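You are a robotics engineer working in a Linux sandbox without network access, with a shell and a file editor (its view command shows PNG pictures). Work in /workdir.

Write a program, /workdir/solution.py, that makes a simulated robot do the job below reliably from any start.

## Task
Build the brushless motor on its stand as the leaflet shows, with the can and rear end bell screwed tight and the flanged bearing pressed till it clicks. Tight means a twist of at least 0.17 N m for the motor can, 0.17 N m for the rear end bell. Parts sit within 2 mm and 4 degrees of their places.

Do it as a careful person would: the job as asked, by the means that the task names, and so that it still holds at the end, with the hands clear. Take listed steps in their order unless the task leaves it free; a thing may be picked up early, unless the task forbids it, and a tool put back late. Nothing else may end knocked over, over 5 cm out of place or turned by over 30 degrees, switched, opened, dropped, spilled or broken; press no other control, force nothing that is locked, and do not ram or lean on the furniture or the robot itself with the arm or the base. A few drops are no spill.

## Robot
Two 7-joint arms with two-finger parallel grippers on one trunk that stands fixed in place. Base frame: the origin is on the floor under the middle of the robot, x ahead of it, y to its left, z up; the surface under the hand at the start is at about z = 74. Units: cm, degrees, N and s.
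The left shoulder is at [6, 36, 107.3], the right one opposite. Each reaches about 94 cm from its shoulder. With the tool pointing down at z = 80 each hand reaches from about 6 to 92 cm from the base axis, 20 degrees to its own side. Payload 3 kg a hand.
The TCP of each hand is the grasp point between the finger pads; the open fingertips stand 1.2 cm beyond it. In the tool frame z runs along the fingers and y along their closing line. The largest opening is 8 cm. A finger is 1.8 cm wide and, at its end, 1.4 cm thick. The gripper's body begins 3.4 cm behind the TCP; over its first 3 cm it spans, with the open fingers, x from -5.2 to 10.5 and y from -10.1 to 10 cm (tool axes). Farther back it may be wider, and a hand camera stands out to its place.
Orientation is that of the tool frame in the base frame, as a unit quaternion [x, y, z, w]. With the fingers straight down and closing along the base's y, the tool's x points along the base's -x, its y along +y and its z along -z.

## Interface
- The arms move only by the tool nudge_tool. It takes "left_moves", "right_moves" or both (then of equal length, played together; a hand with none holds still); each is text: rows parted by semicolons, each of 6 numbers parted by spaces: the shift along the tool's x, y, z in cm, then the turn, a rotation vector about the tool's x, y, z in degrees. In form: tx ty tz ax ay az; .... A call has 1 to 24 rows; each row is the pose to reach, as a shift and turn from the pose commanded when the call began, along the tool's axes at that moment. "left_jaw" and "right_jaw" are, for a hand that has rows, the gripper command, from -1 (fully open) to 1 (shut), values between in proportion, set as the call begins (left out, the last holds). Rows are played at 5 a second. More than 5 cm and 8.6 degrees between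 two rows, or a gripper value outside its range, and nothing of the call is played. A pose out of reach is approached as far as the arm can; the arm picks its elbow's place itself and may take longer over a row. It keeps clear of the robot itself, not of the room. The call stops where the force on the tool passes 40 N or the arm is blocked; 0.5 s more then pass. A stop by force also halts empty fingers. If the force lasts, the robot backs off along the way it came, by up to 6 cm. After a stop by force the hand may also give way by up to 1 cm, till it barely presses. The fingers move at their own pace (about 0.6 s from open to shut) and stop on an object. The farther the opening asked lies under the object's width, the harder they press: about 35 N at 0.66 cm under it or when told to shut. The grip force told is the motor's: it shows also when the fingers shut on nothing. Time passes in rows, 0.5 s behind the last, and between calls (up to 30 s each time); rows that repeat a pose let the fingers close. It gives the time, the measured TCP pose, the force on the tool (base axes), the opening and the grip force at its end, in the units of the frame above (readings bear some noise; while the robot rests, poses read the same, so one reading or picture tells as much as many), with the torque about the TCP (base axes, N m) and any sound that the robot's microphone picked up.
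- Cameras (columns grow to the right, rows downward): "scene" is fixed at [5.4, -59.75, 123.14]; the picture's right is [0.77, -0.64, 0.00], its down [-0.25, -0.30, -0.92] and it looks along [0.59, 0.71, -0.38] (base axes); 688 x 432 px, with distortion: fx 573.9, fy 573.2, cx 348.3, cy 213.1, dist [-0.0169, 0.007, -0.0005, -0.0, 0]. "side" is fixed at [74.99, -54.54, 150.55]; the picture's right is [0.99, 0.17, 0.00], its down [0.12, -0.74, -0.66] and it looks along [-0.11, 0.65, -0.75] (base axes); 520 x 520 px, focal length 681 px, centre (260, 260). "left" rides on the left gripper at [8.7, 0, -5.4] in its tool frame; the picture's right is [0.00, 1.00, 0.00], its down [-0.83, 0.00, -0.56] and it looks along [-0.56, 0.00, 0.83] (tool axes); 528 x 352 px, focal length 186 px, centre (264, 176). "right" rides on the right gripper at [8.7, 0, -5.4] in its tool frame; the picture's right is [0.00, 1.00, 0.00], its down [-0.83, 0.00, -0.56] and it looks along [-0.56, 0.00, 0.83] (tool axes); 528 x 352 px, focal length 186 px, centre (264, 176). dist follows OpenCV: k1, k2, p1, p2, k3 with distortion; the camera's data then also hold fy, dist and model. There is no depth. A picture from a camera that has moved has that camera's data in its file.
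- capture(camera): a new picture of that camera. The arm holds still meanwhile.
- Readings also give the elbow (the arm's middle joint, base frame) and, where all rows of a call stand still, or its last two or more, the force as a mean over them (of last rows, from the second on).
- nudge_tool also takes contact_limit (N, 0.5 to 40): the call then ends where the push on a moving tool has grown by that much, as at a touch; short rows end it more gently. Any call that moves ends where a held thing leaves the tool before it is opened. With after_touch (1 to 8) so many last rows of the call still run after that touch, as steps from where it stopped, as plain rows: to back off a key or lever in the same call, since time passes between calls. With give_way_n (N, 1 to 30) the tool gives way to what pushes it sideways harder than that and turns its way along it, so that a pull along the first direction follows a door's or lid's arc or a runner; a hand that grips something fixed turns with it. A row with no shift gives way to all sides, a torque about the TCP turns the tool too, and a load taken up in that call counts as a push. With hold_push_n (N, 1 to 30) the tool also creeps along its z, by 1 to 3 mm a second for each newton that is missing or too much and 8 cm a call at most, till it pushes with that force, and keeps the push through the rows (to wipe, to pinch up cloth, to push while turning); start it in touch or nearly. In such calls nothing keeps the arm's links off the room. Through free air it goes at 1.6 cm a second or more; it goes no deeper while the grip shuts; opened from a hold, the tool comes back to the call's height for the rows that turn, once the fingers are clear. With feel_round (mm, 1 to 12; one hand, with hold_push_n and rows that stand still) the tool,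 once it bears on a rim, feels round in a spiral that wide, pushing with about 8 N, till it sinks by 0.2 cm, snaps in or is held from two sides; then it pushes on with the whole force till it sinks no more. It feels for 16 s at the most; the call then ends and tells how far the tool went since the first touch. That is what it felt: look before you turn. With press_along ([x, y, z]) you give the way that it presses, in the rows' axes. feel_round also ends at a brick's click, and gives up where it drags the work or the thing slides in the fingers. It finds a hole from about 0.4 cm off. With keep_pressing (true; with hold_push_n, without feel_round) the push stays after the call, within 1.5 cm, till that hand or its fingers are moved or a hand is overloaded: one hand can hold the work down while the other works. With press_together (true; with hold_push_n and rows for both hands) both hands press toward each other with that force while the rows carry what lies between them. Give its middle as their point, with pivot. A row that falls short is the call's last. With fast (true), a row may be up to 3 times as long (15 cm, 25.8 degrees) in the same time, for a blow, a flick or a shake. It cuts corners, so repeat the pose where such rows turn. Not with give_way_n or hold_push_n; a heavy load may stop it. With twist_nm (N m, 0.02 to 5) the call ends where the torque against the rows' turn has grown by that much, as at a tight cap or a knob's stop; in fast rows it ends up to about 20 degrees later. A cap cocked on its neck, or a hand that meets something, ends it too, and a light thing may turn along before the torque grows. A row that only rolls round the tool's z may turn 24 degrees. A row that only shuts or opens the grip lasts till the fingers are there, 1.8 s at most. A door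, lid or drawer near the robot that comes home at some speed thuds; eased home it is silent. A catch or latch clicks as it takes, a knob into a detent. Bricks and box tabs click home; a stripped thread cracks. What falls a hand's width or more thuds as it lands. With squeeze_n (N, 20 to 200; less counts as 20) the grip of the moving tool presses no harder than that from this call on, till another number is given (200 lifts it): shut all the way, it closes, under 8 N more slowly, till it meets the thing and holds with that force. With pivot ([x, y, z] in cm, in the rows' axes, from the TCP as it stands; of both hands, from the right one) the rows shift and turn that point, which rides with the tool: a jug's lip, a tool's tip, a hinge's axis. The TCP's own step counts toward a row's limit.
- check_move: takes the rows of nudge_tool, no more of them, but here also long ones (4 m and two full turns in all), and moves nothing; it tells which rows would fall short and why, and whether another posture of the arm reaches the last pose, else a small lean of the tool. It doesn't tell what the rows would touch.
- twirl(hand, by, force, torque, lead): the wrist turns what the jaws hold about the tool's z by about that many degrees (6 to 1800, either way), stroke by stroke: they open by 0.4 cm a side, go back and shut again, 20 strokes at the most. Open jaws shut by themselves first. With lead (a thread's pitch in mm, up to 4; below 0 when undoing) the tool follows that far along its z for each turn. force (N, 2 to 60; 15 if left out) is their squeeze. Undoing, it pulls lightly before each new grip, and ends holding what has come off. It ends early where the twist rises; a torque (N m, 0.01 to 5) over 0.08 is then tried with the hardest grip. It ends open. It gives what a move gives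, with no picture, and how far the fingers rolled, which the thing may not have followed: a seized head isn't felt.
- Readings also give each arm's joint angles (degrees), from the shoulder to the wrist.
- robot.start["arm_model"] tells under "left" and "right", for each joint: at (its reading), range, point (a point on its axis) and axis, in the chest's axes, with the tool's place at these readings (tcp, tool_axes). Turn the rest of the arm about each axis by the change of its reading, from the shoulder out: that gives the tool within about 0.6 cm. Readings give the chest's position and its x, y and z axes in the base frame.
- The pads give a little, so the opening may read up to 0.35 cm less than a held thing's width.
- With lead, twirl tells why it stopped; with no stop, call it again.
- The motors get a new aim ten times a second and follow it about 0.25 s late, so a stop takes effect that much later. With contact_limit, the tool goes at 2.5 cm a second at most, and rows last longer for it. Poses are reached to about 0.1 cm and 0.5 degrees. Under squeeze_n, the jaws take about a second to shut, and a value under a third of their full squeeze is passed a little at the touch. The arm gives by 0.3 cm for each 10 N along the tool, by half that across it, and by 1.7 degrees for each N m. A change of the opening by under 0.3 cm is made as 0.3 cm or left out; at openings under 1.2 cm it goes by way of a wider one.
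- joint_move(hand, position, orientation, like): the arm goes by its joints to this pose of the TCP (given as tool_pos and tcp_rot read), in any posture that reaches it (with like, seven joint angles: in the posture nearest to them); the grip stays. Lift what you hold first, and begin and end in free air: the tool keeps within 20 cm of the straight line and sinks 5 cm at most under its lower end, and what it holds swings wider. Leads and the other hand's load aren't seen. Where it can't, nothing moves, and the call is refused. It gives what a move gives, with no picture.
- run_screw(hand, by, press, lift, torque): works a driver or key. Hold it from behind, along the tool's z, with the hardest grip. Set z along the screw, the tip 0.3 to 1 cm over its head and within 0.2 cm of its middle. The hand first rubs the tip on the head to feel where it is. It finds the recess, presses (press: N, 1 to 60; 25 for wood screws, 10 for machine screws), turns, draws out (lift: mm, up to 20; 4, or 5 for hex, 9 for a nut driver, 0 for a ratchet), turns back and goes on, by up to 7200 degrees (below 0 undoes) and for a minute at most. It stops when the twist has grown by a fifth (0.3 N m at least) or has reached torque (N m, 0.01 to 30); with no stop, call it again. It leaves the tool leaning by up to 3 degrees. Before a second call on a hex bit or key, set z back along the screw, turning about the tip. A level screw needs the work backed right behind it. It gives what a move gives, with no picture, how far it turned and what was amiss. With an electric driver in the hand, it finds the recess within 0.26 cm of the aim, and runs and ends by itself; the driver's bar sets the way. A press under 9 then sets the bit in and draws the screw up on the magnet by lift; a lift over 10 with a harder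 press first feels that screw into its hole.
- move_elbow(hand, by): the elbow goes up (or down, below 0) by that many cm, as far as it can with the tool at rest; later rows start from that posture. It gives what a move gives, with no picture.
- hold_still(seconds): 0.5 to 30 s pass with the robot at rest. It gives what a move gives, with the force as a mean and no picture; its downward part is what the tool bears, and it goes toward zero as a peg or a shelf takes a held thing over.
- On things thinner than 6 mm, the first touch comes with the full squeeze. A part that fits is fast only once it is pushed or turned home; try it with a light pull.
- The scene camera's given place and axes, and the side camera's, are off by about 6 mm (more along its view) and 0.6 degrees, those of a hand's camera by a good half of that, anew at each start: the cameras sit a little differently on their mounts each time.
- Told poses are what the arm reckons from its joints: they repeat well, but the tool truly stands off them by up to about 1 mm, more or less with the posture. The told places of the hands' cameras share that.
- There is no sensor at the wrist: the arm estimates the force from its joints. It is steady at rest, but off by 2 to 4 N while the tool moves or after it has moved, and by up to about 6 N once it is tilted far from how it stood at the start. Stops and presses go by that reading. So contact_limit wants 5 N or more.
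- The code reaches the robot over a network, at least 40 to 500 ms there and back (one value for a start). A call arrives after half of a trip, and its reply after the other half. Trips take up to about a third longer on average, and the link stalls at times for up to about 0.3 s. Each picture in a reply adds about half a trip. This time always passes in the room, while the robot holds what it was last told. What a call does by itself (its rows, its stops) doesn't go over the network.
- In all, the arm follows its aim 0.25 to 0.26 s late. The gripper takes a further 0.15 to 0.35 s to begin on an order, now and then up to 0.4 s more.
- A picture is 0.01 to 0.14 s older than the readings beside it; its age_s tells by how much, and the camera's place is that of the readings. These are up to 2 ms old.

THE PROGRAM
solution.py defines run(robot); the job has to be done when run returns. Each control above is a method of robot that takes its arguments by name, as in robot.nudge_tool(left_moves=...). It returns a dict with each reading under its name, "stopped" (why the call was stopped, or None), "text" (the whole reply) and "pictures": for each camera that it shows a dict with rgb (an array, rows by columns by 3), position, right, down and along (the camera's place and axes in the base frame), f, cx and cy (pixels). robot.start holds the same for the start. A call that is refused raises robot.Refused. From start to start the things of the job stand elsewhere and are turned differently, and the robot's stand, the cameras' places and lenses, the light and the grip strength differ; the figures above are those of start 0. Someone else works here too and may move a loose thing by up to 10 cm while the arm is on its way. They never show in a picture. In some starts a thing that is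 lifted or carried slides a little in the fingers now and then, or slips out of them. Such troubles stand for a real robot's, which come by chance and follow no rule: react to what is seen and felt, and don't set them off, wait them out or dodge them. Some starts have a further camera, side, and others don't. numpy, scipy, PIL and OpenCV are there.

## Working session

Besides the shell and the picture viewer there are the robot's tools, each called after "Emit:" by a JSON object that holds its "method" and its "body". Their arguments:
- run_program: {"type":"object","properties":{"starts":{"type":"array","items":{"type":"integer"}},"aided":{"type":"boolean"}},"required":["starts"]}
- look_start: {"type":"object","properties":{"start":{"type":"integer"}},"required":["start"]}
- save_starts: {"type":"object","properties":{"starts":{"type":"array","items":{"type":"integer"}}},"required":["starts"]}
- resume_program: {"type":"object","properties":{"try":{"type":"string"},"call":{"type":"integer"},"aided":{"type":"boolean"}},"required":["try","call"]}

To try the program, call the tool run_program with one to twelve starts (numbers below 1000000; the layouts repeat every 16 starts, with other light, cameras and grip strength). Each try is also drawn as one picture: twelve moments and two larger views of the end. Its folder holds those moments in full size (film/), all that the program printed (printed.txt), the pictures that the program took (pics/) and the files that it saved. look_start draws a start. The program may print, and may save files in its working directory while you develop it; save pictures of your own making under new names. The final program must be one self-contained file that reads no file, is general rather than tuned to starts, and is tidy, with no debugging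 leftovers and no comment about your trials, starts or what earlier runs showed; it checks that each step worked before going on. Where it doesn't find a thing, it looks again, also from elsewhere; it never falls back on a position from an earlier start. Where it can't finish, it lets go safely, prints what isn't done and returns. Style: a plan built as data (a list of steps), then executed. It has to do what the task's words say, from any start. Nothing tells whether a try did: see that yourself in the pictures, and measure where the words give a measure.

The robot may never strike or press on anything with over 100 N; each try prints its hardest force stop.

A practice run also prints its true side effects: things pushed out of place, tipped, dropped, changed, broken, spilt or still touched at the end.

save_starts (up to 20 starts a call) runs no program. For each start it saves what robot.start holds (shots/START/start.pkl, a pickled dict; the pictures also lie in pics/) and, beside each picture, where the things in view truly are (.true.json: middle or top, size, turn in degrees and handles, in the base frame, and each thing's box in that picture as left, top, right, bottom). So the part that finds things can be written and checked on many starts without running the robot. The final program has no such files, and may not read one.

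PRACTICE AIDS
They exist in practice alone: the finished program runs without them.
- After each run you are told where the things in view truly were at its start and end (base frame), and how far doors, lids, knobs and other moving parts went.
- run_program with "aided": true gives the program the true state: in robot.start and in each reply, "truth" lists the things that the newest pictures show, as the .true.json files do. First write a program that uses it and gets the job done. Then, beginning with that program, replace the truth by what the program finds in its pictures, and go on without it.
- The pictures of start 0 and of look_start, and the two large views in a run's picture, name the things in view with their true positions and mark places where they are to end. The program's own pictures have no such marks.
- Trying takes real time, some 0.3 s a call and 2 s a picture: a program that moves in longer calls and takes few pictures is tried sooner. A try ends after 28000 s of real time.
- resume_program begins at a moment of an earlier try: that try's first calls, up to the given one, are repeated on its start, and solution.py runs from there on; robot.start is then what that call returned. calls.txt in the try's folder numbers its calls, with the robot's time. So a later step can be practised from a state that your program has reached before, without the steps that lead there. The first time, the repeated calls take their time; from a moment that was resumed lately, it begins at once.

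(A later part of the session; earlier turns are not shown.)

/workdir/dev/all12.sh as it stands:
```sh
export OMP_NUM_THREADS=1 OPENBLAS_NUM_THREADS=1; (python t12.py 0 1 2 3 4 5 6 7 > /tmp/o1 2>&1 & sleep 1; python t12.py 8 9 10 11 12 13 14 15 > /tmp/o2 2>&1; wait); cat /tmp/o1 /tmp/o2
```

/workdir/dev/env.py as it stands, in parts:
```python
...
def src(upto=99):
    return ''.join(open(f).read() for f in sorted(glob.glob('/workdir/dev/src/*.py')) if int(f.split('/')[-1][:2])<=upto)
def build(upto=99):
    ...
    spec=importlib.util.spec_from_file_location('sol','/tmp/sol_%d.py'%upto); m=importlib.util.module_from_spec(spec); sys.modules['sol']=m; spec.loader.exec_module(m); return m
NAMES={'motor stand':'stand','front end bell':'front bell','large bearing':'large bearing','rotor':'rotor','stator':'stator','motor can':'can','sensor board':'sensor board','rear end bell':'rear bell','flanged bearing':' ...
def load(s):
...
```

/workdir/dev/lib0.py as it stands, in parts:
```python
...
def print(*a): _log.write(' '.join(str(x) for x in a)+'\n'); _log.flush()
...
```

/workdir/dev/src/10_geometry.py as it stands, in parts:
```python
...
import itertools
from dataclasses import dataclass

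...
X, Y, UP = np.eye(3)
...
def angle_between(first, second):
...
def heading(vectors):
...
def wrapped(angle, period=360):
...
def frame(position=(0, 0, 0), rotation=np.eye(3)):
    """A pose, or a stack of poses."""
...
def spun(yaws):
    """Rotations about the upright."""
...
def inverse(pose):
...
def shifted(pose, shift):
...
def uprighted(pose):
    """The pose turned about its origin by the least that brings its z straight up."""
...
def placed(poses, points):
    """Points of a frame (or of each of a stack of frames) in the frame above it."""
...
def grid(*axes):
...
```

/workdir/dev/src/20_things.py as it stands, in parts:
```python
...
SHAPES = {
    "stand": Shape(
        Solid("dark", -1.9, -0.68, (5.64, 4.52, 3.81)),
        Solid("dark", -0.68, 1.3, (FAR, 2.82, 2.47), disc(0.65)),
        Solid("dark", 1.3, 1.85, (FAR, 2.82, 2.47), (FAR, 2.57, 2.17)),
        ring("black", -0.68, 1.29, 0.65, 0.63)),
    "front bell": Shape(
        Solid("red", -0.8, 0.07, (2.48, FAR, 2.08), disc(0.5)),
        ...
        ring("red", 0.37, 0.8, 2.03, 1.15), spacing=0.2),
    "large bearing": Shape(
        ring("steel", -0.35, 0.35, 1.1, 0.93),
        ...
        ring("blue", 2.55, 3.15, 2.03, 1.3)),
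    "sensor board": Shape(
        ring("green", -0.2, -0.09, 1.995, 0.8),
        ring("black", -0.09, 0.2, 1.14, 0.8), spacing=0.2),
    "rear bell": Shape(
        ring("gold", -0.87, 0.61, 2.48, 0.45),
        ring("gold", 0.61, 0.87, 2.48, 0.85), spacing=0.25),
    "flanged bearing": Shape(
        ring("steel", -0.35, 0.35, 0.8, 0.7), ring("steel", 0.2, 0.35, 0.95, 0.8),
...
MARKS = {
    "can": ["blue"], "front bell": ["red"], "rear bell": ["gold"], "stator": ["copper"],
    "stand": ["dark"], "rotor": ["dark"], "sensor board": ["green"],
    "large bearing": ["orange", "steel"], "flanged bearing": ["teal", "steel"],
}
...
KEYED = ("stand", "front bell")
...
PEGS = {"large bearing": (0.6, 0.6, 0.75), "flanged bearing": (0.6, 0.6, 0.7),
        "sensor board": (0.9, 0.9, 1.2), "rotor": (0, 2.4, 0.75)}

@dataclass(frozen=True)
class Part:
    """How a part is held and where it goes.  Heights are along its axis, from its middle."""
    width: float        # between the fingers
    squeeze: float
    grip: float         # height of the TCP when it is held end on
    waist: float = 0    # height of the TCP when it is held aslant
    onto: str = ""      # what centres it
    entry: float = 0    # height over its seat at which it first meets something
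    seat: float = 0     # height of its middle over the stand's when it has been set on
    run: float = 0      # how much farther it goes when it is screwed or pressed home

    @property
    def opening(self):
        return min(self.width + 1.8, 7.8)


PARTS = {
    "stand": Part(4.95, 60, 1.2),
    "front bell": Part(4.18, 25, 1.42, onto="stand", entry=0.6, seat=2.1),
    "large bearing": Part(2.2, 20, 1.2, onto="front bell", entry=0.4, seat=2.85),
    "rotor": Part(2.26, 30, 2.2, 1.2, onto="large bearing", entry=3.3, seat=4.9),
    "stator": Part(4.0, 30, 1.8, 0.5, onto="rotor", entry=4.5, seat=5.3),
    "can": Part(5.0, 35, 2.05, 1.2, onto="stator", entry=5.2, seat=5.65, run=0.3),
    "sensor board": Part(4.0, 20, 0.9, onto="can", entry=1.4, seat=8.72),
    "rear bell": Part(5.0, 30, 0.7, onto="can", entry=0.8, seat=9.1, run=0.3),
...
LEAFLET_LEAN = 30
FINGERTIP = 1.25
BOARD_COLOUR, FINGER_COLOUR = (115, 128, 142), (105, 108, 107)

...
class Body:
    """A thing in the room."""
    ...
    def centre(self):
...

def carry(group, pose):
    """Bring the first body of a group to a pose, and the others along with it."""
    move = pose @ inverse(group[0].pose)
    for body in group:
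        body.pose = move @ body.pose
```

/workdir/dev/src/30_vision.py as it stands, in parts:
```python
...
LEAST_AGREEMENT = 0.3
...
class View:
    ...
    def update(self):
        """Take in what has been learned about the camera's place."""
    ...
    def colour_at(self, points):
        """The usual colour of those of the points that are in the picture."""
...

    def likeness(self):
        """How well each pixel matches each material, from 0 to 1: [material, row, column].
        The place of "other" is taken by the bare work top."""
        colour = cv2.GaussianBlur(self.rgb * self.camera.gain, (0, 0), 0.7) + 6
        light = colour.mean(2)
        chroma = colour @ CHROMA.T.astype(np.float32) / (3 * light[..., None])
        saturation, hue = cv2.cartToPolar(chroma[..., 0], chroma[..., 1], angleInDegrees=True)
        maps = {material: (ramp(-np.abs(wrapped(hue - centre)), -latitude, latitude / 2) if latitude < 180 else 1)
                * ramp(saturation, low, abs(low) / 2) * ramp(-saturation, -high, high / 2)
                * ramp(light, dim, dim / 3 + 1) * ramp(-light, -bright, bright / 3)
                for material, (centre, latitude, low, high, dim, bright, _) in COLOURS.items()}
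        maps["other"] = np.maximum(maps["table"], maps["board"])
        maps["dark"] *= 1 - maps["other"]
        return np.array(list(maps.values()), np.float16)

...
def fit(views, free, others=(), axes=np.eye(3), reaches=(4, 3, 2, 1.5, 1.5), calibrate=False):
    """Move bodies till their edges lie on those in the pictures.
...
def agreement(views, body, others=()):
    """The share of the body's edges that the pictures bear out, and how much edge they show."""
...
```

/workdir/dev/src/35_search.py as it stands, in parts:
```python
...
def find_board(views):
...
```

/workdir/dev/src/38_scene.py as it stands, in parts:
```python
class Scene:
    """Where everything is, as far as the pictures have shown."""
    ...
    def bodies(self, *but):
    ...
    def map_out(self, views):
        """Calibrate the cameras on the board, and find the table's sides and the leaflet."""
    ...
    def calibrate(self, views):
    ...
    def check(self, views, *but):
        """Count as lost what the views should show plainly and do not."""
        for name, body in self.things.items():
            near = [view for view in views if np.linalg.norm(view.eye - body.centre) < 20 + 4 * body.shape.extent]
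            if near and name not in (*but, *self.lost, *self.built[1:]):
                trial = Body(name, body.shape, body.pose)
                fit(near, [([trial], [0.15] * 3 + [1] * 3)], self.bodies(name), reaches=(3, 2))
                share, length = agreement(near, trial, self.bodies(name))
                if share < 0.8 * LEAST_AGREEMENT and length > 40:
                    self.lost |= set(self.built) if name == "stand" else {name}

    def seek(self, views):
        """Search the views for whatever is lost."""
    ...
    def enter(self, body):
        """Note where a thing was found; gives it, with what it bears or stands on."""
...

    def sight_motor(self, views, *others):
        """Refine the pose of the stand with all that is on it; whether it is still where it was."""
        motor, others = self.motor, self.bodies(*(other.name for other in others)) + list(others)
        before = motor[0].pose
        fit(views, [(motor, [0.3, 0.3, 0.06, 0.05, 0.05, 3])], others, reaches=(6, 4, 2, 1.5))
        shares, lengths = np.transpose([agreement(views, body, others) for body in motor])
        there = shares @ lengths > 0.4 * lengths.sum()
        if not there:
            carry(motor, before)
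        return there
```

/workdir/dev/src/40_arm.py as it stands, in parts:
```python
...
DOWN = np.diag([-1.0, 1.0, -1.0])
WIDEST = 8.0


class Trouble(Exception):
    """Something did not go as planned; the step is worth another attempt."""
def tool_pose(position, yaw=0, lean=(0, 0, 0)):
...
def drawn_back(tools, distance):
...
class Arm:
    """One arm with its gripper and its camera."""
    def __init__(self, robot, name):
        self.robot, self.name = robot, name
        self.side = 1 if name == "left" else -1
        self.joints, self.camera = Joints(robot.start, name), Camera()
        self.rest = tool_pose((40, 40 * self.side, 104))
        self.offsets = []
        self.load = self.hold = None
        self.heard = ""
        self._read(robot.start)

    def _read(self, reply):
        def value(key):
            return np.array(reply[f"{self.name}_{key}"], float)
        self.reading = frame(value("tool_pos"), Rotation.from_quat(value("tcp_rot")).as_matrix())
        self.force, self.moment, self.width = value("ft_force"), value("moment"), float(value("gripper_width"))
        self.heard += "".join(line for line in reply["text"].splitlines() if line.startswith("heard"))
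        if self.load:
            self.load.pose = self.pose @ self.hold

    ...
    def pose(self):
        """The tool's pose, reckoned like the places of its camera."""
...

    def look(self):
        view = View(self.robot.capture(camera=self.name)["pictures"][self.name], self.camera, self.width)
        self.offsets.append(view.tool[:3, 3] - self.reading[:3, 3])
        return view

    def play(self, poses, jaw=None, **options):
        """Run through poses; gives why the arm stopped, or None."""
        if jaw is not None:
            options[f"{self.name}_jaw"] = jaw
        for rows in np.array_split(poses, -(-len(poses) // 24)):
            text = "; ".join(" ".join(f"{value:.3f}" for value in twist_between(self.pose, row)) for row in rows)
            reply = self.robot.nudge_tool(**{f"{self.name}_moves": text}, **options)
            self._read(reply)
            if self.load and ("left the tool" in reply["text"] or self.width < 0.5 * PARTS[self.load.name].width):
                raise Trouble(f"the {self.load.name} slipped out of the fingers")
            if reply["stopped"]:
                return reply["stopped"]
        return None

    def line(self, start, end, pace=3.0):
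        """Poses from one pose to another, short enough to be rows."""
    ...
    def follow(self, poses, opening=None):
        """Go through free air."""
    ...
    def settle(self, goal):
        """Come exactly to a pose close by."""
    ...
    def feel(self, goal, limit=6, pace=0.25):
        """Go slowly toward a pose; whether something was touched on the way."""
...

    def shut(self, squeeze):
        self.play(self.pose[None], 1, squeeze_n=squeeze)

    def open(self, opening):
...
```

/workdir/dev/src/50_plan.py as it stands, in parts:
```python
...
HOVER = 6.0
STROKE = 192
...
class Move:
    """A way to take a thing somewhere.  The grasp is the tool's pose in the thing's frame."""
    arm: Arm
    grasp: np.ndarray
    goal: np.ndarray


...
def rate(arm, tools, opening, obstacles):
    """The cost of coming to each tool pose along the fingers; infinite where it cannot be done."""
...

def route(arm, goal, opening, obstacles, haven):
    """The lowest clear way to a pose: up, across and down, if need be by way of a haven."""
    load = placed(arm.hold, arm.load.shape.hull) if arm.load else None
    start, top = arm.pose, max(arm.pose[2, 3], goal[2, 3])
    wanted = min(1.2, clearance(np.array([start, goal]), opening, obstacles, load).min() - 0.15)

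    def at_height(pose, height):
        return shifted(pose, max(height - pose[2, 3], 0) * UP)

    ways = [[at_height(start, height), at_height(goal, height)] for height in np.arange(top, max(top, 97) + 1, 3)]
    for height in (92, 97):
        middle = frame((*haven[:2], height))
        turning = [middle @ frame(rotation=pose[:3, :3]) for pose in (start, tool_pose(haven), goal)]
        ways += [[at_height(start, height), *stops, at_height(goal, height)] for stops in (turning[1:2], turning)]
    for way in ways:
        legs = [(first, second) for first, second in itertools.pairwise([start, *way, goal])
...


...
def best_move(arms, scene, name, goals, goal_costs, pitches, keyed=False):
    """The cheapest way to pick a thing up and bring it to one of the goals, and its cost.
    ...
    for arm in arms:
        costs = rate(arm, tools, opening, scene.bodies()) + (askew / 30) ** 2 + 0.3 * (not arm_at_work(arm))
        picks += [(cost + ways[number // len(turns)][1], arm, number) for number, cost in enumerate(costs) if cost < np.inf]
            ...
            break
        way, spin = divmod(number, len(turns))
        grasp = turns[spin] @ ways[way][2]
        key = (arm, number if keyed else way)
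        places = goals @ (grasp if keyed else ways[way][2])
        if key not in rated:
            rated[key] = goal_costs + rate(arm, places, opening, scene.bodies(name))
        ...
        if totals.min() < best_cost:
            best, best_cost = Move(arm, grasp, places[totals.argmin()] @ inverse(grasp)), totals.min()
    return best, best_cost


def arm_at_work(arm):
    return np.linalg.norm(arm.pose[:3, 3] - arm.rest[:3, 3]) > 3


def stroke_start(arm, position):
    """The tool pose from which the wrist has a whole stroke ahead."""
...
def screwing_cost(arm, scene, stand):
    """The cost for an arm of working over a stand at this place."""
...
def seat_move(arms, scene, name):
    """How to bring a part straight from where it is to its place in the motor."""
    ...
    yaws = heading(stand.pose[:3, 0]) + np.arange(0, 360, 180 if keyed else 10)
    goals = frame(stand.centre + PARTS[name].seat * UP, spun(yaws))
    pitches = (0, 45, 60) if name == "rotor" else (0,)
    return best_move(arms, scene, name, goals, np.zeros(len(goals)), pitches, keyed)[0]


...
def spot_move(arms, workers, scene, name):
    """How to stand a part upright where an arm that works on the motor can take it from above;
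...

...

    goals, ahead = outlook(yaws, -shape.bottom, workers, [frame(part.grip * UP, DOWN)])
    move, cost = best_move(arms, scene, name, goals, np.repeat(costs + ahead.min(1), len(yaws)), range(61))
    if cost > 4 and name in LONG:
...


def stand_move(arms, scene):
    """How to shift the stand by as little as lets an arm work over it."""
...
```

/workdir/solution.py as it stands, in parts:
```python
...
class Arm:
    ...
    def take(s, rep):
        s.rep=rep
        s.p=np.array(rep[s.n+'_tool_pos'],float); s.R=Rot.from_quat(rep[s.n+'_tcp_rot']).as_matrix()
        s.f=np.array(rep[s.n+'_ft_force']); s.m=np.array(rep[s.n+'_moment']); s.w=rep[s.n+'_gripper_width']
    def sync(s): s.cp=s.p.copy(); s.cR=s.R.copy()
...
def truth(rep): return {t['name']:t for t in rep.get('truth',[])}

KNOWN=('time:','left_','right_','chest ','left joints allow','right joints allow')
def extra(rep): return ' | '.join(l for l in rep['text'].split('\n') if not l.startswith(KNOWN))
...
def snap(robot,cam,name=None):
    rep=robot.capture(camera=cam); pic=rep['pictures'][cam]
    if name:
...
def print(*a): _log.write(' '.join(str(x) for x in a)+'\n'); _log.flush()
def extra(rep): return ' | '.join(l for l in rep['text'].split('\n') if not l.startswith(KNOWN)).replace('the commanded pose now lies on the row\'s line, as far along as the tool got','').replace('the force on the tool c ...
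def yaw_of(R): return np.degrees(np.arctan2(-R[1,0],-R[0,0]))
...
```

```bash
cd /workdir/dev && cat > src/60_job.py <<'EOF'


# ---------------------------------------------------------------- the job

# Places to look from, round by round: ahead of the board's middle, to the arm's side of it, and yaw.
STATIONS = (((-4, 11, 0), (3, 14, -90), (3, 7, 70)),
            ((5, 8, -165), (4, 26, 20), (-10, 20, -60)),
            ((8, 4, 0), (-12, 6, 60), (0, 32, -100)))
STATION_HEIGHT = 92
TIGHT, HARDEST_PRESS = 0.35, 34


class Job:
    """The skills that the plan is made of.  Each raises Trouble unless it has worked."""

    def __init__(self, robot):
        self.arms = [Arm(robot, "left"), Arm(robot, "right")]
        self.scene = Scene()

    # Getting about

    def go(self, arm, goal, opening):
        carried = [arm.load.name] if arm.load else []
        way = route(arm, goal, arm.width if carried else max(opening, arm.width), self.scene.bodies(*carried))
        arm.follow(way, None if carried else opening)

    def park(self, *but):
        for arm in self.arms:
            if arm not in but and arm.at_work:
                self.go(arm, arm.rest, WIDEST)

    def travel(self, arm, goal, opening=WIDEST):
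        self.park(arm)
        self.go(arm, goal, opening)

    def workers(self):
        """The arms that can work over the motor, the better one first."""
        costs = {arm: screwing_cost(arm, self.scene, self.scene.things["stand"].centre) for arm in self.arms}
        return sorted((arm for arm in costs if costs[arm] < np.inf), key=lambda arm: costs[arm] - 0.3 * arm.at_work)

    # Looking

    def survey(self):
        scene = self.scene
        for arm in self.arms:
            arm.follow(arm.line(arm.pose, arm.rest), WIDEST)
        views = []
        for place in ((50, 15, 104), (44, 26, 104), (56, 6, 102)):
            for arm in self.arms:
                self.travel(arm, tool_pose(np.multiply(place, (1, arm.side, 1)), lean=20 * Y))
                views.append(arm.look())
                views[-1].balance_on_fingers()
            scene.board = find_board(views)
            if scene.board:
                break
        else:
            raise Trouble("the parts board is not in sight")
        views += self.look_round(STATIONS[0])
        scene.map_out(views)
        scene.seek(views)
        scene.calibrate(views)
        self.search(set(MARKS), STATIONS[1:], views)

    def look_round(self, stations):
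        views = []
        for arm in sorted(self.arms, key=lambda arm: not arm.at_work):
            for ahead, aside, yaw in stations:
                place = self.scene.board.centre[:2] + (ahead, aside * arm.side)
                tools = tool_pose(np.linspace((*place, STATION_HEIGHT), (*arm.haven, STATION_HEIGHT), 8), yaw * arm.side)
                costs = rate(arm, tools, WIDEST, self.scene.bodies()) + 0.5 * np.arange(len(tools))
                if costs.min() < np.inf:
                    self.travel(arm, tools[costs.argmin()])
                    views.append(arm.look())
        return views

    def search(self, names, rounds=STATIONS, views=()):
        """Look for those of the things that are lost, from ever more places."""
        for stations in rounds:
            if self.scene.lost & names:
                views = [*views, *self.look_round(stations)]
                self.scene.check(views[-2 * len(stations):], *(arm.load.name for arm in self.arms if arm.load))
                self.scene.seek(views)

    def locate(self, *names):
        self.search(set(names))
        for name in self.scene.lost & set(names):
            raise Trouble(f"the {name} is nowhere in sight")

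    def sight(self, arm, name):
        """Take a close look at a loose thing, or at the motor."""
        scene, view = self.scene, arm.look()
        scene.check([view], name, *([arm.load.name] if arm.load else []))
        if not (scene.sight_motor([view]) if name in scene.built else scene.sight([view], name)):
            scene.lose(name)
            raise Trouble(f"the {name} is not where it was")
        return view

    # Handling

    def approach(self, arm, name, grasp, opening):
        """Bring the open fingers round a thing, looking on the way."""
        body = self.scene.things[name]
        self.travel(arm, drawn_back(body.pose @ grasp, HOVER), opening)
        for back in (HOVER / 2, 0):
            self.sight(arm, name)
            if arm.feel(drawn_back(body.pose @ grasp, back), limit=8, pace=0.5):
                raise Trouble(f"the fingers met something on the way to the {name}")
        self.sight(arm, name)
        arm.settle(body.pose @ grasp)

    def pick(self, name, move):
        arm, body, part = move.arm, self.scene.things[name], PARTS[name]
        body.pose = body.pose @ move.symmetry
        self.approach(arm, name, move.grasp, move.opening)
        arm.shut(part.squeeze)
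        if not -0.6 < arm.width - move.width < 0.3:
            arm.open(move.opening)
            raise Trouble(f"the fingers did not close on the {name}")
        arm.take(body, move)
        arm.move(shifted(arm.pose, (2 + PEGS.get(name, (0, 0))[1]) * UP), 1)

    def sight_load(self, arm, view):
        """See how the load sits in the fingers."""
        load, others = arm.load, self.scene.bodies(arm.load.name)
        fit([view], [([load], [0.15, 0.03, 0.15, 0.5, 3, 0.5])], others, arm.pose[:3, :3], (6, 4, 2, 1.5))
        arm.hold = inverse(arm.pose) @ load.pose

    def let_go(self, arm):
        arm.open(arm.errand.opening)
        arm.move(drawn_back(arm.pose, HOVER), 1.5)

    def set_down(self, arm):
        body, goal = arm.load, arm.errand.goal
        self.travel(arm, shifted(goal, 2.5 * UP) @ inverse(arm.hold))
        self.sight_load(arm, arm.look())
        arm.settle(shifted(goal, 0.8 * UP) @ inverse(arm.hold))
        if not arm.feel(shifted(goal, -0.6 * UP) @ inverse(arm.hold)) or body.centre[2] > goal[2, 3] + 0.5:
            raise Trouble(f"the {body.name} did not come to rest on the board")
        self.let_go(arm)
        self.sight(arm, body.name)

    # Building

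    def make_room(self):
        """See to it that an arm can work over the stand."""
        self.locate("stand")
        stand = self.scene.things["stand"]
        if min(screwing_cost(arm, self.scene, stand.centre) for arm in self.arms) > 1:
            move = stand_move(self.arms, self.scene)
            if move:
                self.pick("stand", move)
                self.set_down(move.arm)
        if not self.workers():
            raise Trouble("no arm can work over the stand")

    def fetch(self, name):
        """Get a part into a hand that can put it in, by way of a better place if need be."""
        for _ in range(5):
            for arm in self.arms:
                if arm.load and arm.errand.to_seat:
                    return arm
                if arm.load:
                    self.set_down(arm)
            self.locate(name)
            move = seat_move(self.arms, self.scene, name) or spot_move(self.arms, self.workers(), self.scene, name)
            if not move:
                break
            self.pick(name, move)
        raise Trouble(f"there is no way to take the {name}")

    def put_in(self, name):
        scene, part = self.scene, PARTS[name]
        self.locate("stand")
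        arm = self.fetch(name)
        body = arm.load

        def over_seat(height):
            return shifted(scene.seat(name, arm.errand.goal), height * UP) @ inverse(arm.hold)

        def left_to_go():
            return body.centre[2] - scene.seat(name, body.pose)[2, 3]

        clear = max(member.crown for member in scene.motor) + 1.5 - body.shape.bottom - scene.seat(name, body.pose)[2, 3]
        self.travel(arm, over_seat(clear))
        for feel_round in (0, 3, 5):
            for _ in range(2):
                self.aim(arm)
                arm.settle(over_seat(left_to_go()))
                arm.feel(over_seat(part.entry + 0.5), pace=0.5)
            arm.feel(over_seat(-0.4))
            if left_to_go() > part.slack and feel_round:
                arm.feel_round(feel_round)
                arm.feel(shifted(arm.pose, -(left_to_go() + 0.4) * UP))
            if left_to_go() < part.slack:
                break
            arm.move(shifted(arm.pose, (part.entry + 0.5 - left_to_go()) * UP), 1)
        else:
            raise Trouble(f"the {name} does not go in")
        self.let_go(arm)
        if not scene.sight_seated([arm.look()], name):
            raise Trouble(f"the {name} does not sit right")

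    def aim(self, arm):
        self.sight_load(arm, self.sight(arm, "stand"))

    def screw(self, name):
        self.locate("stand")
        arm, body, part = self.workers()[0], self.scene.things[name], PARTS[name]
        grasp = inverse(body.pose) @ stroke_start(arm, body.centre + part.grip * UP)
        self.approach(arm, name, grasp, part.opening)
        sunk = 0
        for _ in range(14):
            arm.shut(60)
            if abs(arm.width - part.width) > 0.4:
                raise Trouble(f"the fingers did not close on the {name}")
            tight = arm.twist(STROKE, 0.12 * (sunk < part.run), TIGHT)
            arm.open(part.opening)
            if tight:
                break
            sunk = min(sunk + 0.05, part.run)
            arm.move(body.pose @ grasp)
            self.sight(arm, name)
            arm.settle(body.pose @ grasp)
        else:
            raise Trouble(f"the {name} does not come tight")
        self.scene.drive_home(name)
        arm.move(drawn_back(arm.pose, HOVER))

    def press(self, name):
        self.locate("stand")
        arm, body = self.workers()[0], self.scene.things[name]
        touch = inverse(body.pose) @ stroke_start(arm, body.centre + (body.shape.top + FINGERTIP) * UP) @ frame(rotation=spun(STROKE / 2))
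        self.travel(arm, drawn_back(body.pose @ touch, 2))
        self.sight(arm, name)
        arm.shut(20)
        arm.settle(drawn_back(body.pose @ touch, 0.6))
        arm.heard, free = "", arm.force[2]
        arm.feel(drawn_back(body.pose @ touch, -0.6))
        for _ in range(12):
            if arm.clicked or abs(arm.force[2] - free) > HARDEST_PRESS:
                break
            arm.play(drawn_back(arm.pose, -0.12)[None])
        clicked = arm.clicked
        arm.move(drawn_back(arm.pose, HOVER))
        if not clicked:
            raise Trouble(f"the {name} has not clicked")
        self.scene.drive_home(name)

    def recover(self):
        """Get clear of the work, keeping hold of what is still in the fingers."""
        for arm in self.arms:
            if arm.load and not arm.holding:
                self.scene.lose(arm.load.name)
                arm.load = None
            if arm.at_work and arm.pose[2, 3] < STATION_HEIGHT - 1:
                if not arm.load:
                    arm.open(min(arm.width + 1.2, WIDEST))
                arm.move(shifted(arm.pose, HOVER * UP) if arm.load else drawn_back(arm.pose, HOVER), 1.5)

    def give_up(self):
        for arm in self.arms:
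            if arm.load:
                self.set_down(arm)
        self.park()


PLAN = [
    ("find the parts", Job.survey),
    ("get at the stand", Job.make_room),
    ("set the front end bell in the stand", Job.put_in, "front bell"),
    ("put in the large bearing", Job.put_in, "large bearing"),
    ("put in the rotor", Job.put_in, "rotor"),
    ("lower the stator over it", Job.put_in, "stator"),
    ("put on the motor can", Job.put_in, "can"),
    ("screw the motor can tight", Job.screw, "can"),
    ("lay the sensor board on", Job.put_in, "sensor board"),
    ("put on the rear end bell", Job.put_in, "rear bell"),
    ("screw the rear end bell tight", Job.screw, "rear bell"),
    ("put in the flanged bearing", Job.put_in, "flanged bearing"),
    ("press the flanged bearing till it clicks", Job.press, "flanged bearing"),
    ("take the hands away", Job.park),
]
ATTEMPTS = 5


def attempt(robot, action, *arguments):
    """Whether an action went through without trouble."""
    try:
        action(*arguments)
    except (Trouble, robot.Refused) as trouble:
        print(f"Trouble: {trouble}")
        return False
    return True


def run(robot):
    job = Job(robot)
    for number, (_, skill, *arguments) in enumerate(PLAN):
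        for _ in range(ATTEMPTS):
            if attempt(robot, skill, job, *arguments):
                break
            attempt(robot, job.recover)
        else:
            attempt(robot, job.give_up)
            print("Not done: " + "; ".join(step[0] for step in PLAN[number:]))
            return
    print("The motor is built.")
EOF
python - <<'EOF'
import re
def sub(f,a,b):
    p='/workdir/dev/src/'+f; s=open(p).read(); assert s.count(a)==1,(f,a,s.count(a)); open(p,'w').write(s.replace(a,b))
# things
sub('20_things.py','''    run: float = 0      # how much farther it goes when it is screwed or pressed home

    @property
    def opening(self):
        return min(self.width + 1.8, 7.8)
''','''    run: float = 0      # how much farther it goes when it is screwed or pressed home
    slack: float = 0.28  # how far over its seat it may be let go

    @property
    def opening(self):
        return opening_for(self.width)
''')
sub('20_things.py','''@dataclass(frozen=True)
class Part:''','''def opening_for(width):
    return min(width + 1.8, WIDEST)


@dataclass(frozen=True)
class Part:''')
sub('20_things.py','FINGERTIP = 1.25\n','FINGERTIP, WIDEST = 1.25, 8.0\n')
sub('20_things.py','''max()



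def carry''','''max()


def carry''')
# vision
sub('30_vision.py','''    def likeness(self):''','''    def balance_on_fingers(self):
        """A first white balance, from the grey of the wide open fingers."""
        spots = grid([1.05], [-5.4, -5.25, -5.1, 5.1, 5.25, 5.4], [-3, -2.9, -2.8])
        self.camera.gain = np.float32(FINGER_COLOUR / self.colour_at(placed(self.tool, spots)))

    def likeness(self):''')
# scene
sub('38_scene.py','''                    self.lost |= set(self.built) if name == "stand" else {name}
''','''                    self.lose(name)

    def lose(self, name):
        self.lost |= set(self.built) if name in self.built else {name}
''')
s=open('/workdir/dev/src/38_scene.py').read()
i=s.index('    def sight_motor')
s=s[:i]+'''    def sight_motor(self, views):
        """Refine the pose of the stand with all that is on it; whether it is still where it was."""
        motor, others = self.motor, self.bodies()
        before = motor[0].pose
        fit(views, [(motor, [0.3, 0.3, 0.06, 0.05, 0.05, 3])], others, reaches=(6, 4, 2, 1.5))
        shares, lengths = np.transpose([agreement(views, body, others) for body in motor])
        there = shares @ lengths > 0.4 * lengths.sum()
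        if not there:
            carry(motor, before)
        return there

    def seat(self, name, near):
        """The upright pose of a part in its seat that is turned most like another pose."""
        stand, part = self.things["stand"], PARTS[name]
        rotation = uprighted(near)[:3, :3]
        if name in KEYED:
            rotation = spun(wrapped(heading(stand.pose[:3, 0]) - heading(rotation[:, 0]), 180)) @ rotation
        return frame((*self.things[part.onto].centre[:2], stand.centre[2] + part.seat), rotation)

    def sight_seated(self, views, name):
        """Whether a part that has just been let go sits in its place; if so, it counts as built in."""
        body = self.things[name]
        body.pose = self.seat(name, body.pose)
        if not self.sight_motor(views):
            self.lose("stand")
        body.pose = seat = self.seat(name, body.pose)
        fit(views, [([body], [0.1, 0.1, 0.1, 2, 2, 2])], self.bodies(), reaches=(4, 3, 2, 1.5))
        if agreement(views, body, self.bodies())[0] < LEAST_AGREEMENT:
            self.lose(name)
        elif np.linalg.norm(body.centre - seat[:3, 3]) < 0.25 and angle_between(body.axis, UP) < 4:
            body.pose = seat
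            self.built.append(name)
        return name in self.built

    def drive_home(self, name):
        self.things[name].pose = shifted(self.things[name].pose, -PARTS[name].run * UP)
'''
open('/workdir/dev/src/38_scene.py','w').write(s)
# arm
sub('40_arm.py','WIDEST = 8.0\n','')
sub('40_arm.py','''        self.rest = tool_pose((40, 40 * self.side, 104))
        self.offsets = []
        self.load = self.hold = None
''','''        self.rest, self.haven = tool_pose((40, 40 * self.side, 104)), (52, 18 * self.side)
        self.offsets = []
        self.load = self.hold = self.errand = None
''')
sub('40_arm.py','''    def look(self):''','''    @property
    def at_work(self):
        return np.linalg.norm(self.pose[:3, 3] - self.rest[:3, 3]) > 3

    @property
    def holding(self):
        return self.width > 0.5 * self.errand.width and "left the tool" not in self.heard

    @property
    def clicked(self):
        return "snap" in self.heard or "click" in self.heard

    def look(self):''')
sub('40_arm.py','''        self.heard += "".join(line for line in reply["text"].splitlines() if line.startswith("heard"))
''','''        self.heard += "".join(line for line in reply["text"].splitlines() if "heard" in line or "left the tool" in line)
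''')
sub('40_arm.py','''            if self.load and ("left the tool" in reply["text"] or self.width < 0.5 * PARTS[self.load.name].width):''','''            if self.load and not self.holding:''')
sub('40_arm.py','''    def shut(self, squeeze):''','''    def feel_round(self, width):
        self.play(np.array([self.pose] * 3), hold_push_n=7, feel_round=width, press_along=list(-self.pose[2, :3]))

    def twist(self, angle, sink, torque):
        """Turn what is held clockwise; whether it has come up to the torque on the way."""
        share = np.linspace(0, 1, round(angle / 8) + 1)[1:]
        if not self.play(self.pose @ frame(np.outer(sink * share, UP), spun(angle * share)), twist_nm=0.7 * torque):
            return False
        for _ in range(8):
            if self.moment[2] > torque:
                return True
            self.play(self.pose @ frame(rotation=spun([2])))
        return False

    def take(self, body, errand):
        """Note that the fingers hold a body, which they have drawn to the middle between them."""
        hold = inverse(self.pose) @ body.pose
        hold[1, 3] = 0
        self.load, self.hold, self.errand, self.heard = body, hold, errand, ""

    def shut(self, squeeze):''')
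# plan
sub('50_plan.py','''    """A way to take a thing somewhere.  The grasp is the tool's pose in the thing's frame."""
    arm: Arm
    grasp: np.ndarray
    goal: np.ndarray
''','''    """A way to take a thing to a goal.  The grasp is the tool's pose in the thing's frame,
    once that has been given a turn that leaves the thing looking the same."""
    arm: Arm
    symmetry: np.ndarray
    grasp: np.ndarray
    width: float
    goal: np.ndarray
    to_seat: bool = False

    @property
    def opening(self):
        return opening_for(self.width)
''')
sub('50_plan.py','def route(arm, goal, opening, obstacles, haven):','def route(arm, goal, opening, obstacles):')
sub('50_plan.py','frame((*haven[:2], height))','frame((*arm.haven, height))')
sub('50_plan.py','tool_pose(haven), goal)','frame(rotation=DOWN), goal)')
sub('50_plan.py','(not arm_at_work(arm))','(not arm.at_work)')
sub('50_plan.py','''def arm_at_work(arm):
    return np.linalg.norm(arm.pose[:3, 3] - arm.rest[:3, 3]) > 3


''','')
sub('50_plan.py','''        grasp = turns[spin] @ ways[way][2]
        key = (arm, number if keyed else way)
        places = goals @ (grasp if keyed else ways[way][2])
''','''        symmetry, grasp = (frame(), turns[spin] @ ways[way][2]) if keyed else (turns[spin], ways[way][2])
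        key, places = (arm, number if keyed else way), goals @ grasp
''')
sub('50_plan.py','Move(arm, grasp, places[totals.argmin()] @ inverse(grasp))','Move(arm, symmetry, grasp, PARTS[name].width, goals[totals.argmin()])')
sub('50_plan.py','''    goals = frame(stand.centre + PARTS[name].seat * UP, spun(yaws))
    pitches = (0, 45, 60) if name == "rotor" else (0,)
    return best_move(arms, scene, name, goals, np.zeros(len(goals)), pitches, keyed)[0]
''','''    goals = frame(stand.centre + (PARTS[name].seat + 0.4) * UP, spun(yaws))
    pitches = (0, 45, 60) if name == "rotor" else (0,)
    move = best_move(arms, scene, name, goals, np.zeros(len(goals)), pitches, keyed)[0]
    return move and replace(move, to_seat=True)
''')
sub('50_plan.py','np.repeat(costs + ahead.min(1), len(yaws)), range(61))','np.repeat(costs + ahead.min(1), len(yaws)), range(61), name in KEYED)')
sub('10_geometry.py','import dataclass','import dataclass, replace')
EOF
cat > sub.py <<'EOF'
def sub(f,a,b):
    import glob
    p=glob.glob('/workdir/dev/src/%s*'%f)[0]; s=open(p).read(); assert s.count(a)==1,(f,a,s.count(a)); open(p,'w').write(s.replace(a,b))
EOF
cat > t12.py <<'EOF'
from env import *
S=build(59); globals().update({k:v for k,v in vars(S).items() if k[:2]!="__"})
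import sys,time
np.set_printoptions(precision=1,suppress=True,linewidth=200)
class R: pass
def mk(s):
    d=load(s); r=R(); r.start=d['start']; arms=[Arm(r,'left'),Arm(r,'right')]
    for a in arms: a.reading=a.rest
    P,C=pickle.load(open('/tmp/found%d.pkl'%s,'rb')); sc=Scene()
    sc.board=Body('board',SHAPES['board'],P['board']); sc.leaflet=Body('leaflet',SHAPES['leaflet'],P['leaflet'])
    for n in MARKS: sc.enter(Body(n,SHAPES[n],P[n]))
    return arms,sc
def desc(m,sc,n):
    a=sc.things[n].pose@m.symmetry@m.grasp; b=m.goal@m.grasp
    return '%s p%.0f w%.1f lean %.0f>%.0f at %s'%(m.arm.name[0],angle_between(m.grasp[:3,2],-UP),m.width,angle_between(a[:3,2],-UP),angle_between(b[:3,2],-UP),m.goal[:2,3].round().astype(int))
if __name__=='__main__':
  for s in map(int,sys.argv[1:]):
    arms,sc=mk(s); t=time.time(); out=[]
    cs=[screwing_cost(a,sc,sc.things['stand'].centre) for a in arms]
    if min(cs)>1:
        m=stand_move(arms,sc); out.append('stand %s'%(m and desc(m,sc,'stand')))
        if m: sc.things['stand'].pose=m.goal
    W=[a for a in arms if screwing_cost(a,sc,sc.things['stand'].centre)<np.inf]
    for n in list(PARTS)[1:]:
        for k in range(3):
            m=seat_move(arms,sc,n)
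            if m: break
            m2=spot_move(arms,W,sc,n); out.append('%s: %s'%(n,m2 and desc(m2,sc,n)))
            if not m2: break
            sc.things[n].pose=m2.goal
        if not m: out.append('NO PLAN %s'%sc.things[n].centre); del sc.things[n]; continue
        if angle_between((m.goal@m.grasp)[:3,2],-UP)>2: out.append('%s seat %s'%(n,desc(m,sc,n)))
        sc.things[n].pose=shifted(m.goal,-0.4*UP); sc.built.append(n)
    print(s,np.array(cs),' | '.join(out),'t %.0f'%(time.time()-t),flush=True)
EOF
ls /tmp/found*.pkl | wc -l; timeout 560 sh all12.sh
```

```text
16
0 [0. 0.] can: None | NO PLAN [ 78.6 -16.1  76.5] t 7
1 [0. 0.] can: r p60 w5.0 lean 29>60 at [ 50 -15] t 10
2 [0. 0.] front bell: l p30 w4.2 lean 14>30 at [77 13] | can: None | NO PLAN [88.2 -3.5 76.3] t 10
3 [0. 0.] can: l p60 w5.0 lean 31>60 at [60 14] | rear bell: r p30 w5.0 lean 18>30 at [72  6] t 9
4 [0. 0.] can: l p90 w5.0 lean 13>0 at [70 17] | can: l p60 w5.0 lean 30>60 at [70 17] | rear bell: l p15 w5.0 lean 2>15 at [70  4] t 13
5 [ 0. inf] can: None | NO PLAN [89.4 24.2 76.4] | sensor board: None | NO PLAN [78.6 -9.5 76. ] t 7
6 [0. 0.] stator: r p75 w4.0 lean 14>15 at [ 56 -15] | stator: r p60 w4.0 lean 30>60 at [ 56 -15] | can: l p90 w5.0 lean 1>0 at [ 56 -11] | can: r p45 w5.0 lean 45>45 at [ 56 -15] t 22
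7 [inf inf] stand r p15 w5.0 lean 15>15 at [76 -8] | large bearing: l p0 w2.2 lean 0>0 at [59 -6] | stator: l p30 w4.0 lean 12>30 at [ 59 -10] | can: l p60 w5.0 lean 29>60 at [59 11] t 16
8 [0. 0.] front bell: l p30 w4.2 lean 17>30 at [ 70 -10] | can: r p60 w5.0 lean 30>60 at [72  3] t 11
9 [0.  0.1] can: l p105 w5.0 lean 11>15 at [69  3] | can: r p60 w5.0 lean 30>60 at [68 -1] t 11
10 [0.  0.6] stator: l p60 w4.0 lean 31>60 at [62 32] | can: l p90 w5.0 lean 10>0 at [62 32] | can: l p45 w5.0 lean 45>45 at [62 32] t 11
11 [0. 0.] can: l p60 w5.0 lean 29>60 at [55 12] t 8
12 [0.2 inf] can: r p60 w5.0 lean 28>60 at [60  6] | sensor board: None | NO PLAN [ 72.2 -12.   76. ] t 9
13 [ 0. inf] can: l p60 w5.0 lean 28>60 at [75 16] | sensor board: None | NO PLAN [76.1 -0.7 75.9] t 8
14 [0. 0.] can: l p60 w5.0 lean 34>60 at [53 -1] | rear bell: r p15 w5.0 lean 2>15 at [73 -5] t 10
15 [0. 0.] can: r p60 w5.0 lean 34>60 at [72 -7] t 9
```

```bash
cd /workdir/dev && cat > debug.py <<'EOF'


# ================= dev only
import pickle, time, traceback
np.set_printoptions(precision=2, suppress=True, linewidth=200)
_f = open('log.txt', 'w')
NAMES={'motor stand':'stand','front end bell':'front bell','large bearing':'large bearing','rotor':'rotor','stator':'stator','motor can':'can','sensor board':'sensor board','rear end bell':'rear bell','flanged bearing':'flanged bearing'}
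class D: n=0; truth={}; t=0; job=None; views=[]
def LOG(*a): _f.write('%d ' % D.n + ' '.join(str(x) for x in a) + '\n'); _f.flush()
_print = print
def print(*a): LOG('PRINT', *a); _print('[%d]' % D.n, *a)
KNOWN=('time:','left_','right_','chest ','left joints allow','right joints allow')
class Proxy:
    def __init__(s, r): s.r=r; s.start=r.start; s.Refused=r.Refused
    def __getattr__(s, m):
        def call(**kw):
            D.n += 1
            rep = getattr(s.r, m)(**kw)
            for t in rep.get('truth', []):
                if t['name'] in NAMES:
                    n=NAMES[t['name']]; D.truth[n] = t
            if m != 'capture':
                h = 'left' if 'left_moves' in kw else 'right'
                ex = ' | '.join(l for l in rep['text'].split('\n') if not l.startswith(KNOWN)).replace("the commanded pose now lies on the row's line, as far along as the tool got",'').replace('the force on the tool changed by as much as was asked','TOUCH')
                LOG('  .', h[0], 'rows', kw[h+'_moves'].count(';')+1, {k: (round(v,2) if isinstance(v,float) else v) for k, v in kw.items() if 'moves' not in k and k!='press_along'}, rep[h+'_tool_pos'], 'f', rep[h+'_ft_force'], 'mz', rep[h+'_moment'][2], 'w', rep[h+'_gripper_width'], 't', rep['time'], ex[:200])
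            return rep
        return call
def err(name):
    b = D.job.scene.things.get(name); t = D.truth.get(name)
    if b is None: return name + ' unknown'
    s = '%s est %s tilt %.1f' % (name, b.centre, angle_between(b.axis, UP))
    if t: s += ' ERR %s true tilt %s' % (b.centre - t['centre'], t.get('tilt'))
    return s
def dump(tag):
    j = D.job; sc = j.scene
    st = dict(things={n: b.pose for n, b in sc.things.items()}, built=sc.built, lost=sc.lost, board=sc.board and sc.board.pose, leaflet=sc.leaflet and sc.leaflet.pose, sides=sc.table_sides,
              pegs=[(p.pose, p.shape.top, p.shape.radius) for p in sc.pegs], cams=[(a.camera.error, a.camera.gain) for a in j.arms], arms=[(a.reading, a.width, a.offsets) for a in j.arms], truth=dict(D.truth),
              start={k: v for k, v in j.arms[0].robot.start.items() if k != 'pictures'})
    pickle.dump(st, open('state_%s.pkl' % tag, 'wb'))
def wrap(cls, name, after=None, before=None):
    fn = getattr(cls, name)
    def w(*a, **k):
        if before: before(*a, **k)
        r = fn(*a, **k)
        if after: after(r, *a, **k)
        return r
    setattr(cls, name, w); return w
def shares(views, bodies): return ['%.2f/%.0f' % agreement(views, b, D.job.scene.bodies()) for b in bodies]
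def _look(v, arm):
    cv2.imwrite('v%03d.jpg' % D.n, v.rgb[:, :, ::-1], [1, 97]); D.view = v
    pickle.dump(dict(told=v.told, f=v.focal, middle=v.middle, width=arm.width, arm=arm.name, error=arm.camera.error, gain=arm.camera.gain, truth=dict(D.truth), things={n: b.pose for n, b in D.job.scene.things.items()}), open('v%03d.pkl' % D.n, 'wb'))
wrap(Arm, 'look', _look)
wrap(Job, '__init__', lambda r, j, robot: setattr(D, 'job', j))
wrap(Scene, 'sight', lambda r, sc, v, n: LOG('sight', r, err(n), shares(v, [sc.things[n]])))
wrap(Scene, 'sight_motor', lambda r, sc, v: LOG('motor', r, err(sc.built[-1]), shares(v, sc.motor)))
wrap(Scene, 'sight_seated', lambda r, sc, v, n: LOG('SEATED', r, err(n), shares(v, [sc.things[n]]), D.truth.get(n, {}).get('centre')))
wrap(Scene, 'lose', lambda r, sc, n: LOG('LOST', n))
wrap(Scene, 'seek', lambda r, sc, v: LOG('seek: lost', sc.lost))
wrap(Job, 'sight_load', lambda r, j, a, v: LOG('load', err(a.load.name), 'hold', a.hold[:3, 3], shares([v], [a.load])))
wrap(Job, 'pick', None, lambda j, n, m: LOG('PICK', n, m.arm.name, 'pitch %.0f' % angle_between(m.grasp[:3, 2], -UP), 'lean %.0f' % angle_between((j.scene.things[n].pose @ m.symmetry @ m.grasp)[:3, 2], -UP), 'to', m.goal[:3, 3], m.to_seat))
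_attempt = attempt
def attempt(robot, action, *a):
    LOG('=====', action.__name__, *a[1:], 'cpu %.0f' % time.process_time())
    ok = _attempt(robot, action, *a)
    if action.__name__ == 'survey':
        for n in MARKS: LOG('   ', err(n))
    if not ok or action.__name__ == 'survey': dump('%03d' % D.n)
    return ok
_run = run
def run(robot):
    try: _run(Proxy(robot))
    except Exception:
        LOG(traceback.format_exc()); dump('crash'); raise
EOF
cat > mk.py <<'EOF'
import sys; sys.path.insert(0,'/workdir/dev')
from env import src
s=src()
if 'final' not in sys.argv: s+=open('/workdir/dev/debug.py').read()
compile(s,'solution.py','exec'); open('/workdir/solution.py','w').write(s); print(len(s.splitlines()),'lines')
EOF
python mk.py
```

```text
1722 lines
```

Emit:
{"method": "run_program", "body": {"starts": [1], "aided": true}}

```text
start 1: the program ran to its end; ended at 328 s after 122 calls; force stops 0; side effects: none; picture: runs/021_start1/film.png
truly, at the start (base frame, cm): motor stand middle [58.1, 0.6, 76.7], turned 95.0 degrees; front end bell middle [48.9, 14.2, 75.6], turned 177.0 degrees; large bearing middle [54.9, 10.7, 75.7], turned -89.0 degrees; rotor middle [45.5, 3.1, 79.8], turned -89.0 degrees; stator middle [39.0, -12.6, 77.2], turned 52.0 degrees; sensor board middle [55.5, -23.3, 75.9], turned -89.0 degrees; motor can middle [60.4, -15.4, 77.3], turned -1.0 degrees; rear end bell middle [38.7, -21.2, 75.7], turned -127.0 degrees; flanged bearing middle [46.0, -23.4, 75.7], turned -89.0 degrees; blue parts board middle [47.7, -6.4, 75.6], turned -89.0 degrees; motor leaflet middle [79.5, -11.4, 87.3], turned -91.0 degrees
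truly, at the end (base frame, cm): motor stand middle [58.1, 0.6, 76.7], turned 95.0 degrees; front end bell middle [48.9, 14.2, 75.6], turned 177.0 degrees; large bearing middle [54.9, 10.7, 75.7], turned -89.0 degrees; rotor middle [45.5, 3.1, 79.8], turned -89.0 degrees; stator middle [39.0, -12.6, 77.2], turned 52.0 degrees; sensor board middle [55.5, -23.3, 75.9], turned -89.0 degrees; motor can middle [60.4, -15.4, 77.3], turned -1.0 degrees; rear end bell middle [38.7, -21.2, 75.7], turned -127.0 degrees; flanged bearing middle [46.0, -23.4, 75.7], turned -89.0 degrees
[30] Trouble: the front bell is not where it was
[52] Trouble: the front bell is not where it was
[74] Trouble: the front bell is not where it was
[96] Trouble: the front bell is not where it was
[118] Trouble: the front bell is not where it was
[122] Not done: set the front end bell in the stand; put in the large bearing; put in the rotor; lower the stator over it; put on the motor can; screw the motor can tight; lay the sensor board on; put on the rear end bell; screw the rear end bell tight; put in the flanged bearing; press the flanged bearing till it clicks; take the hands away
```

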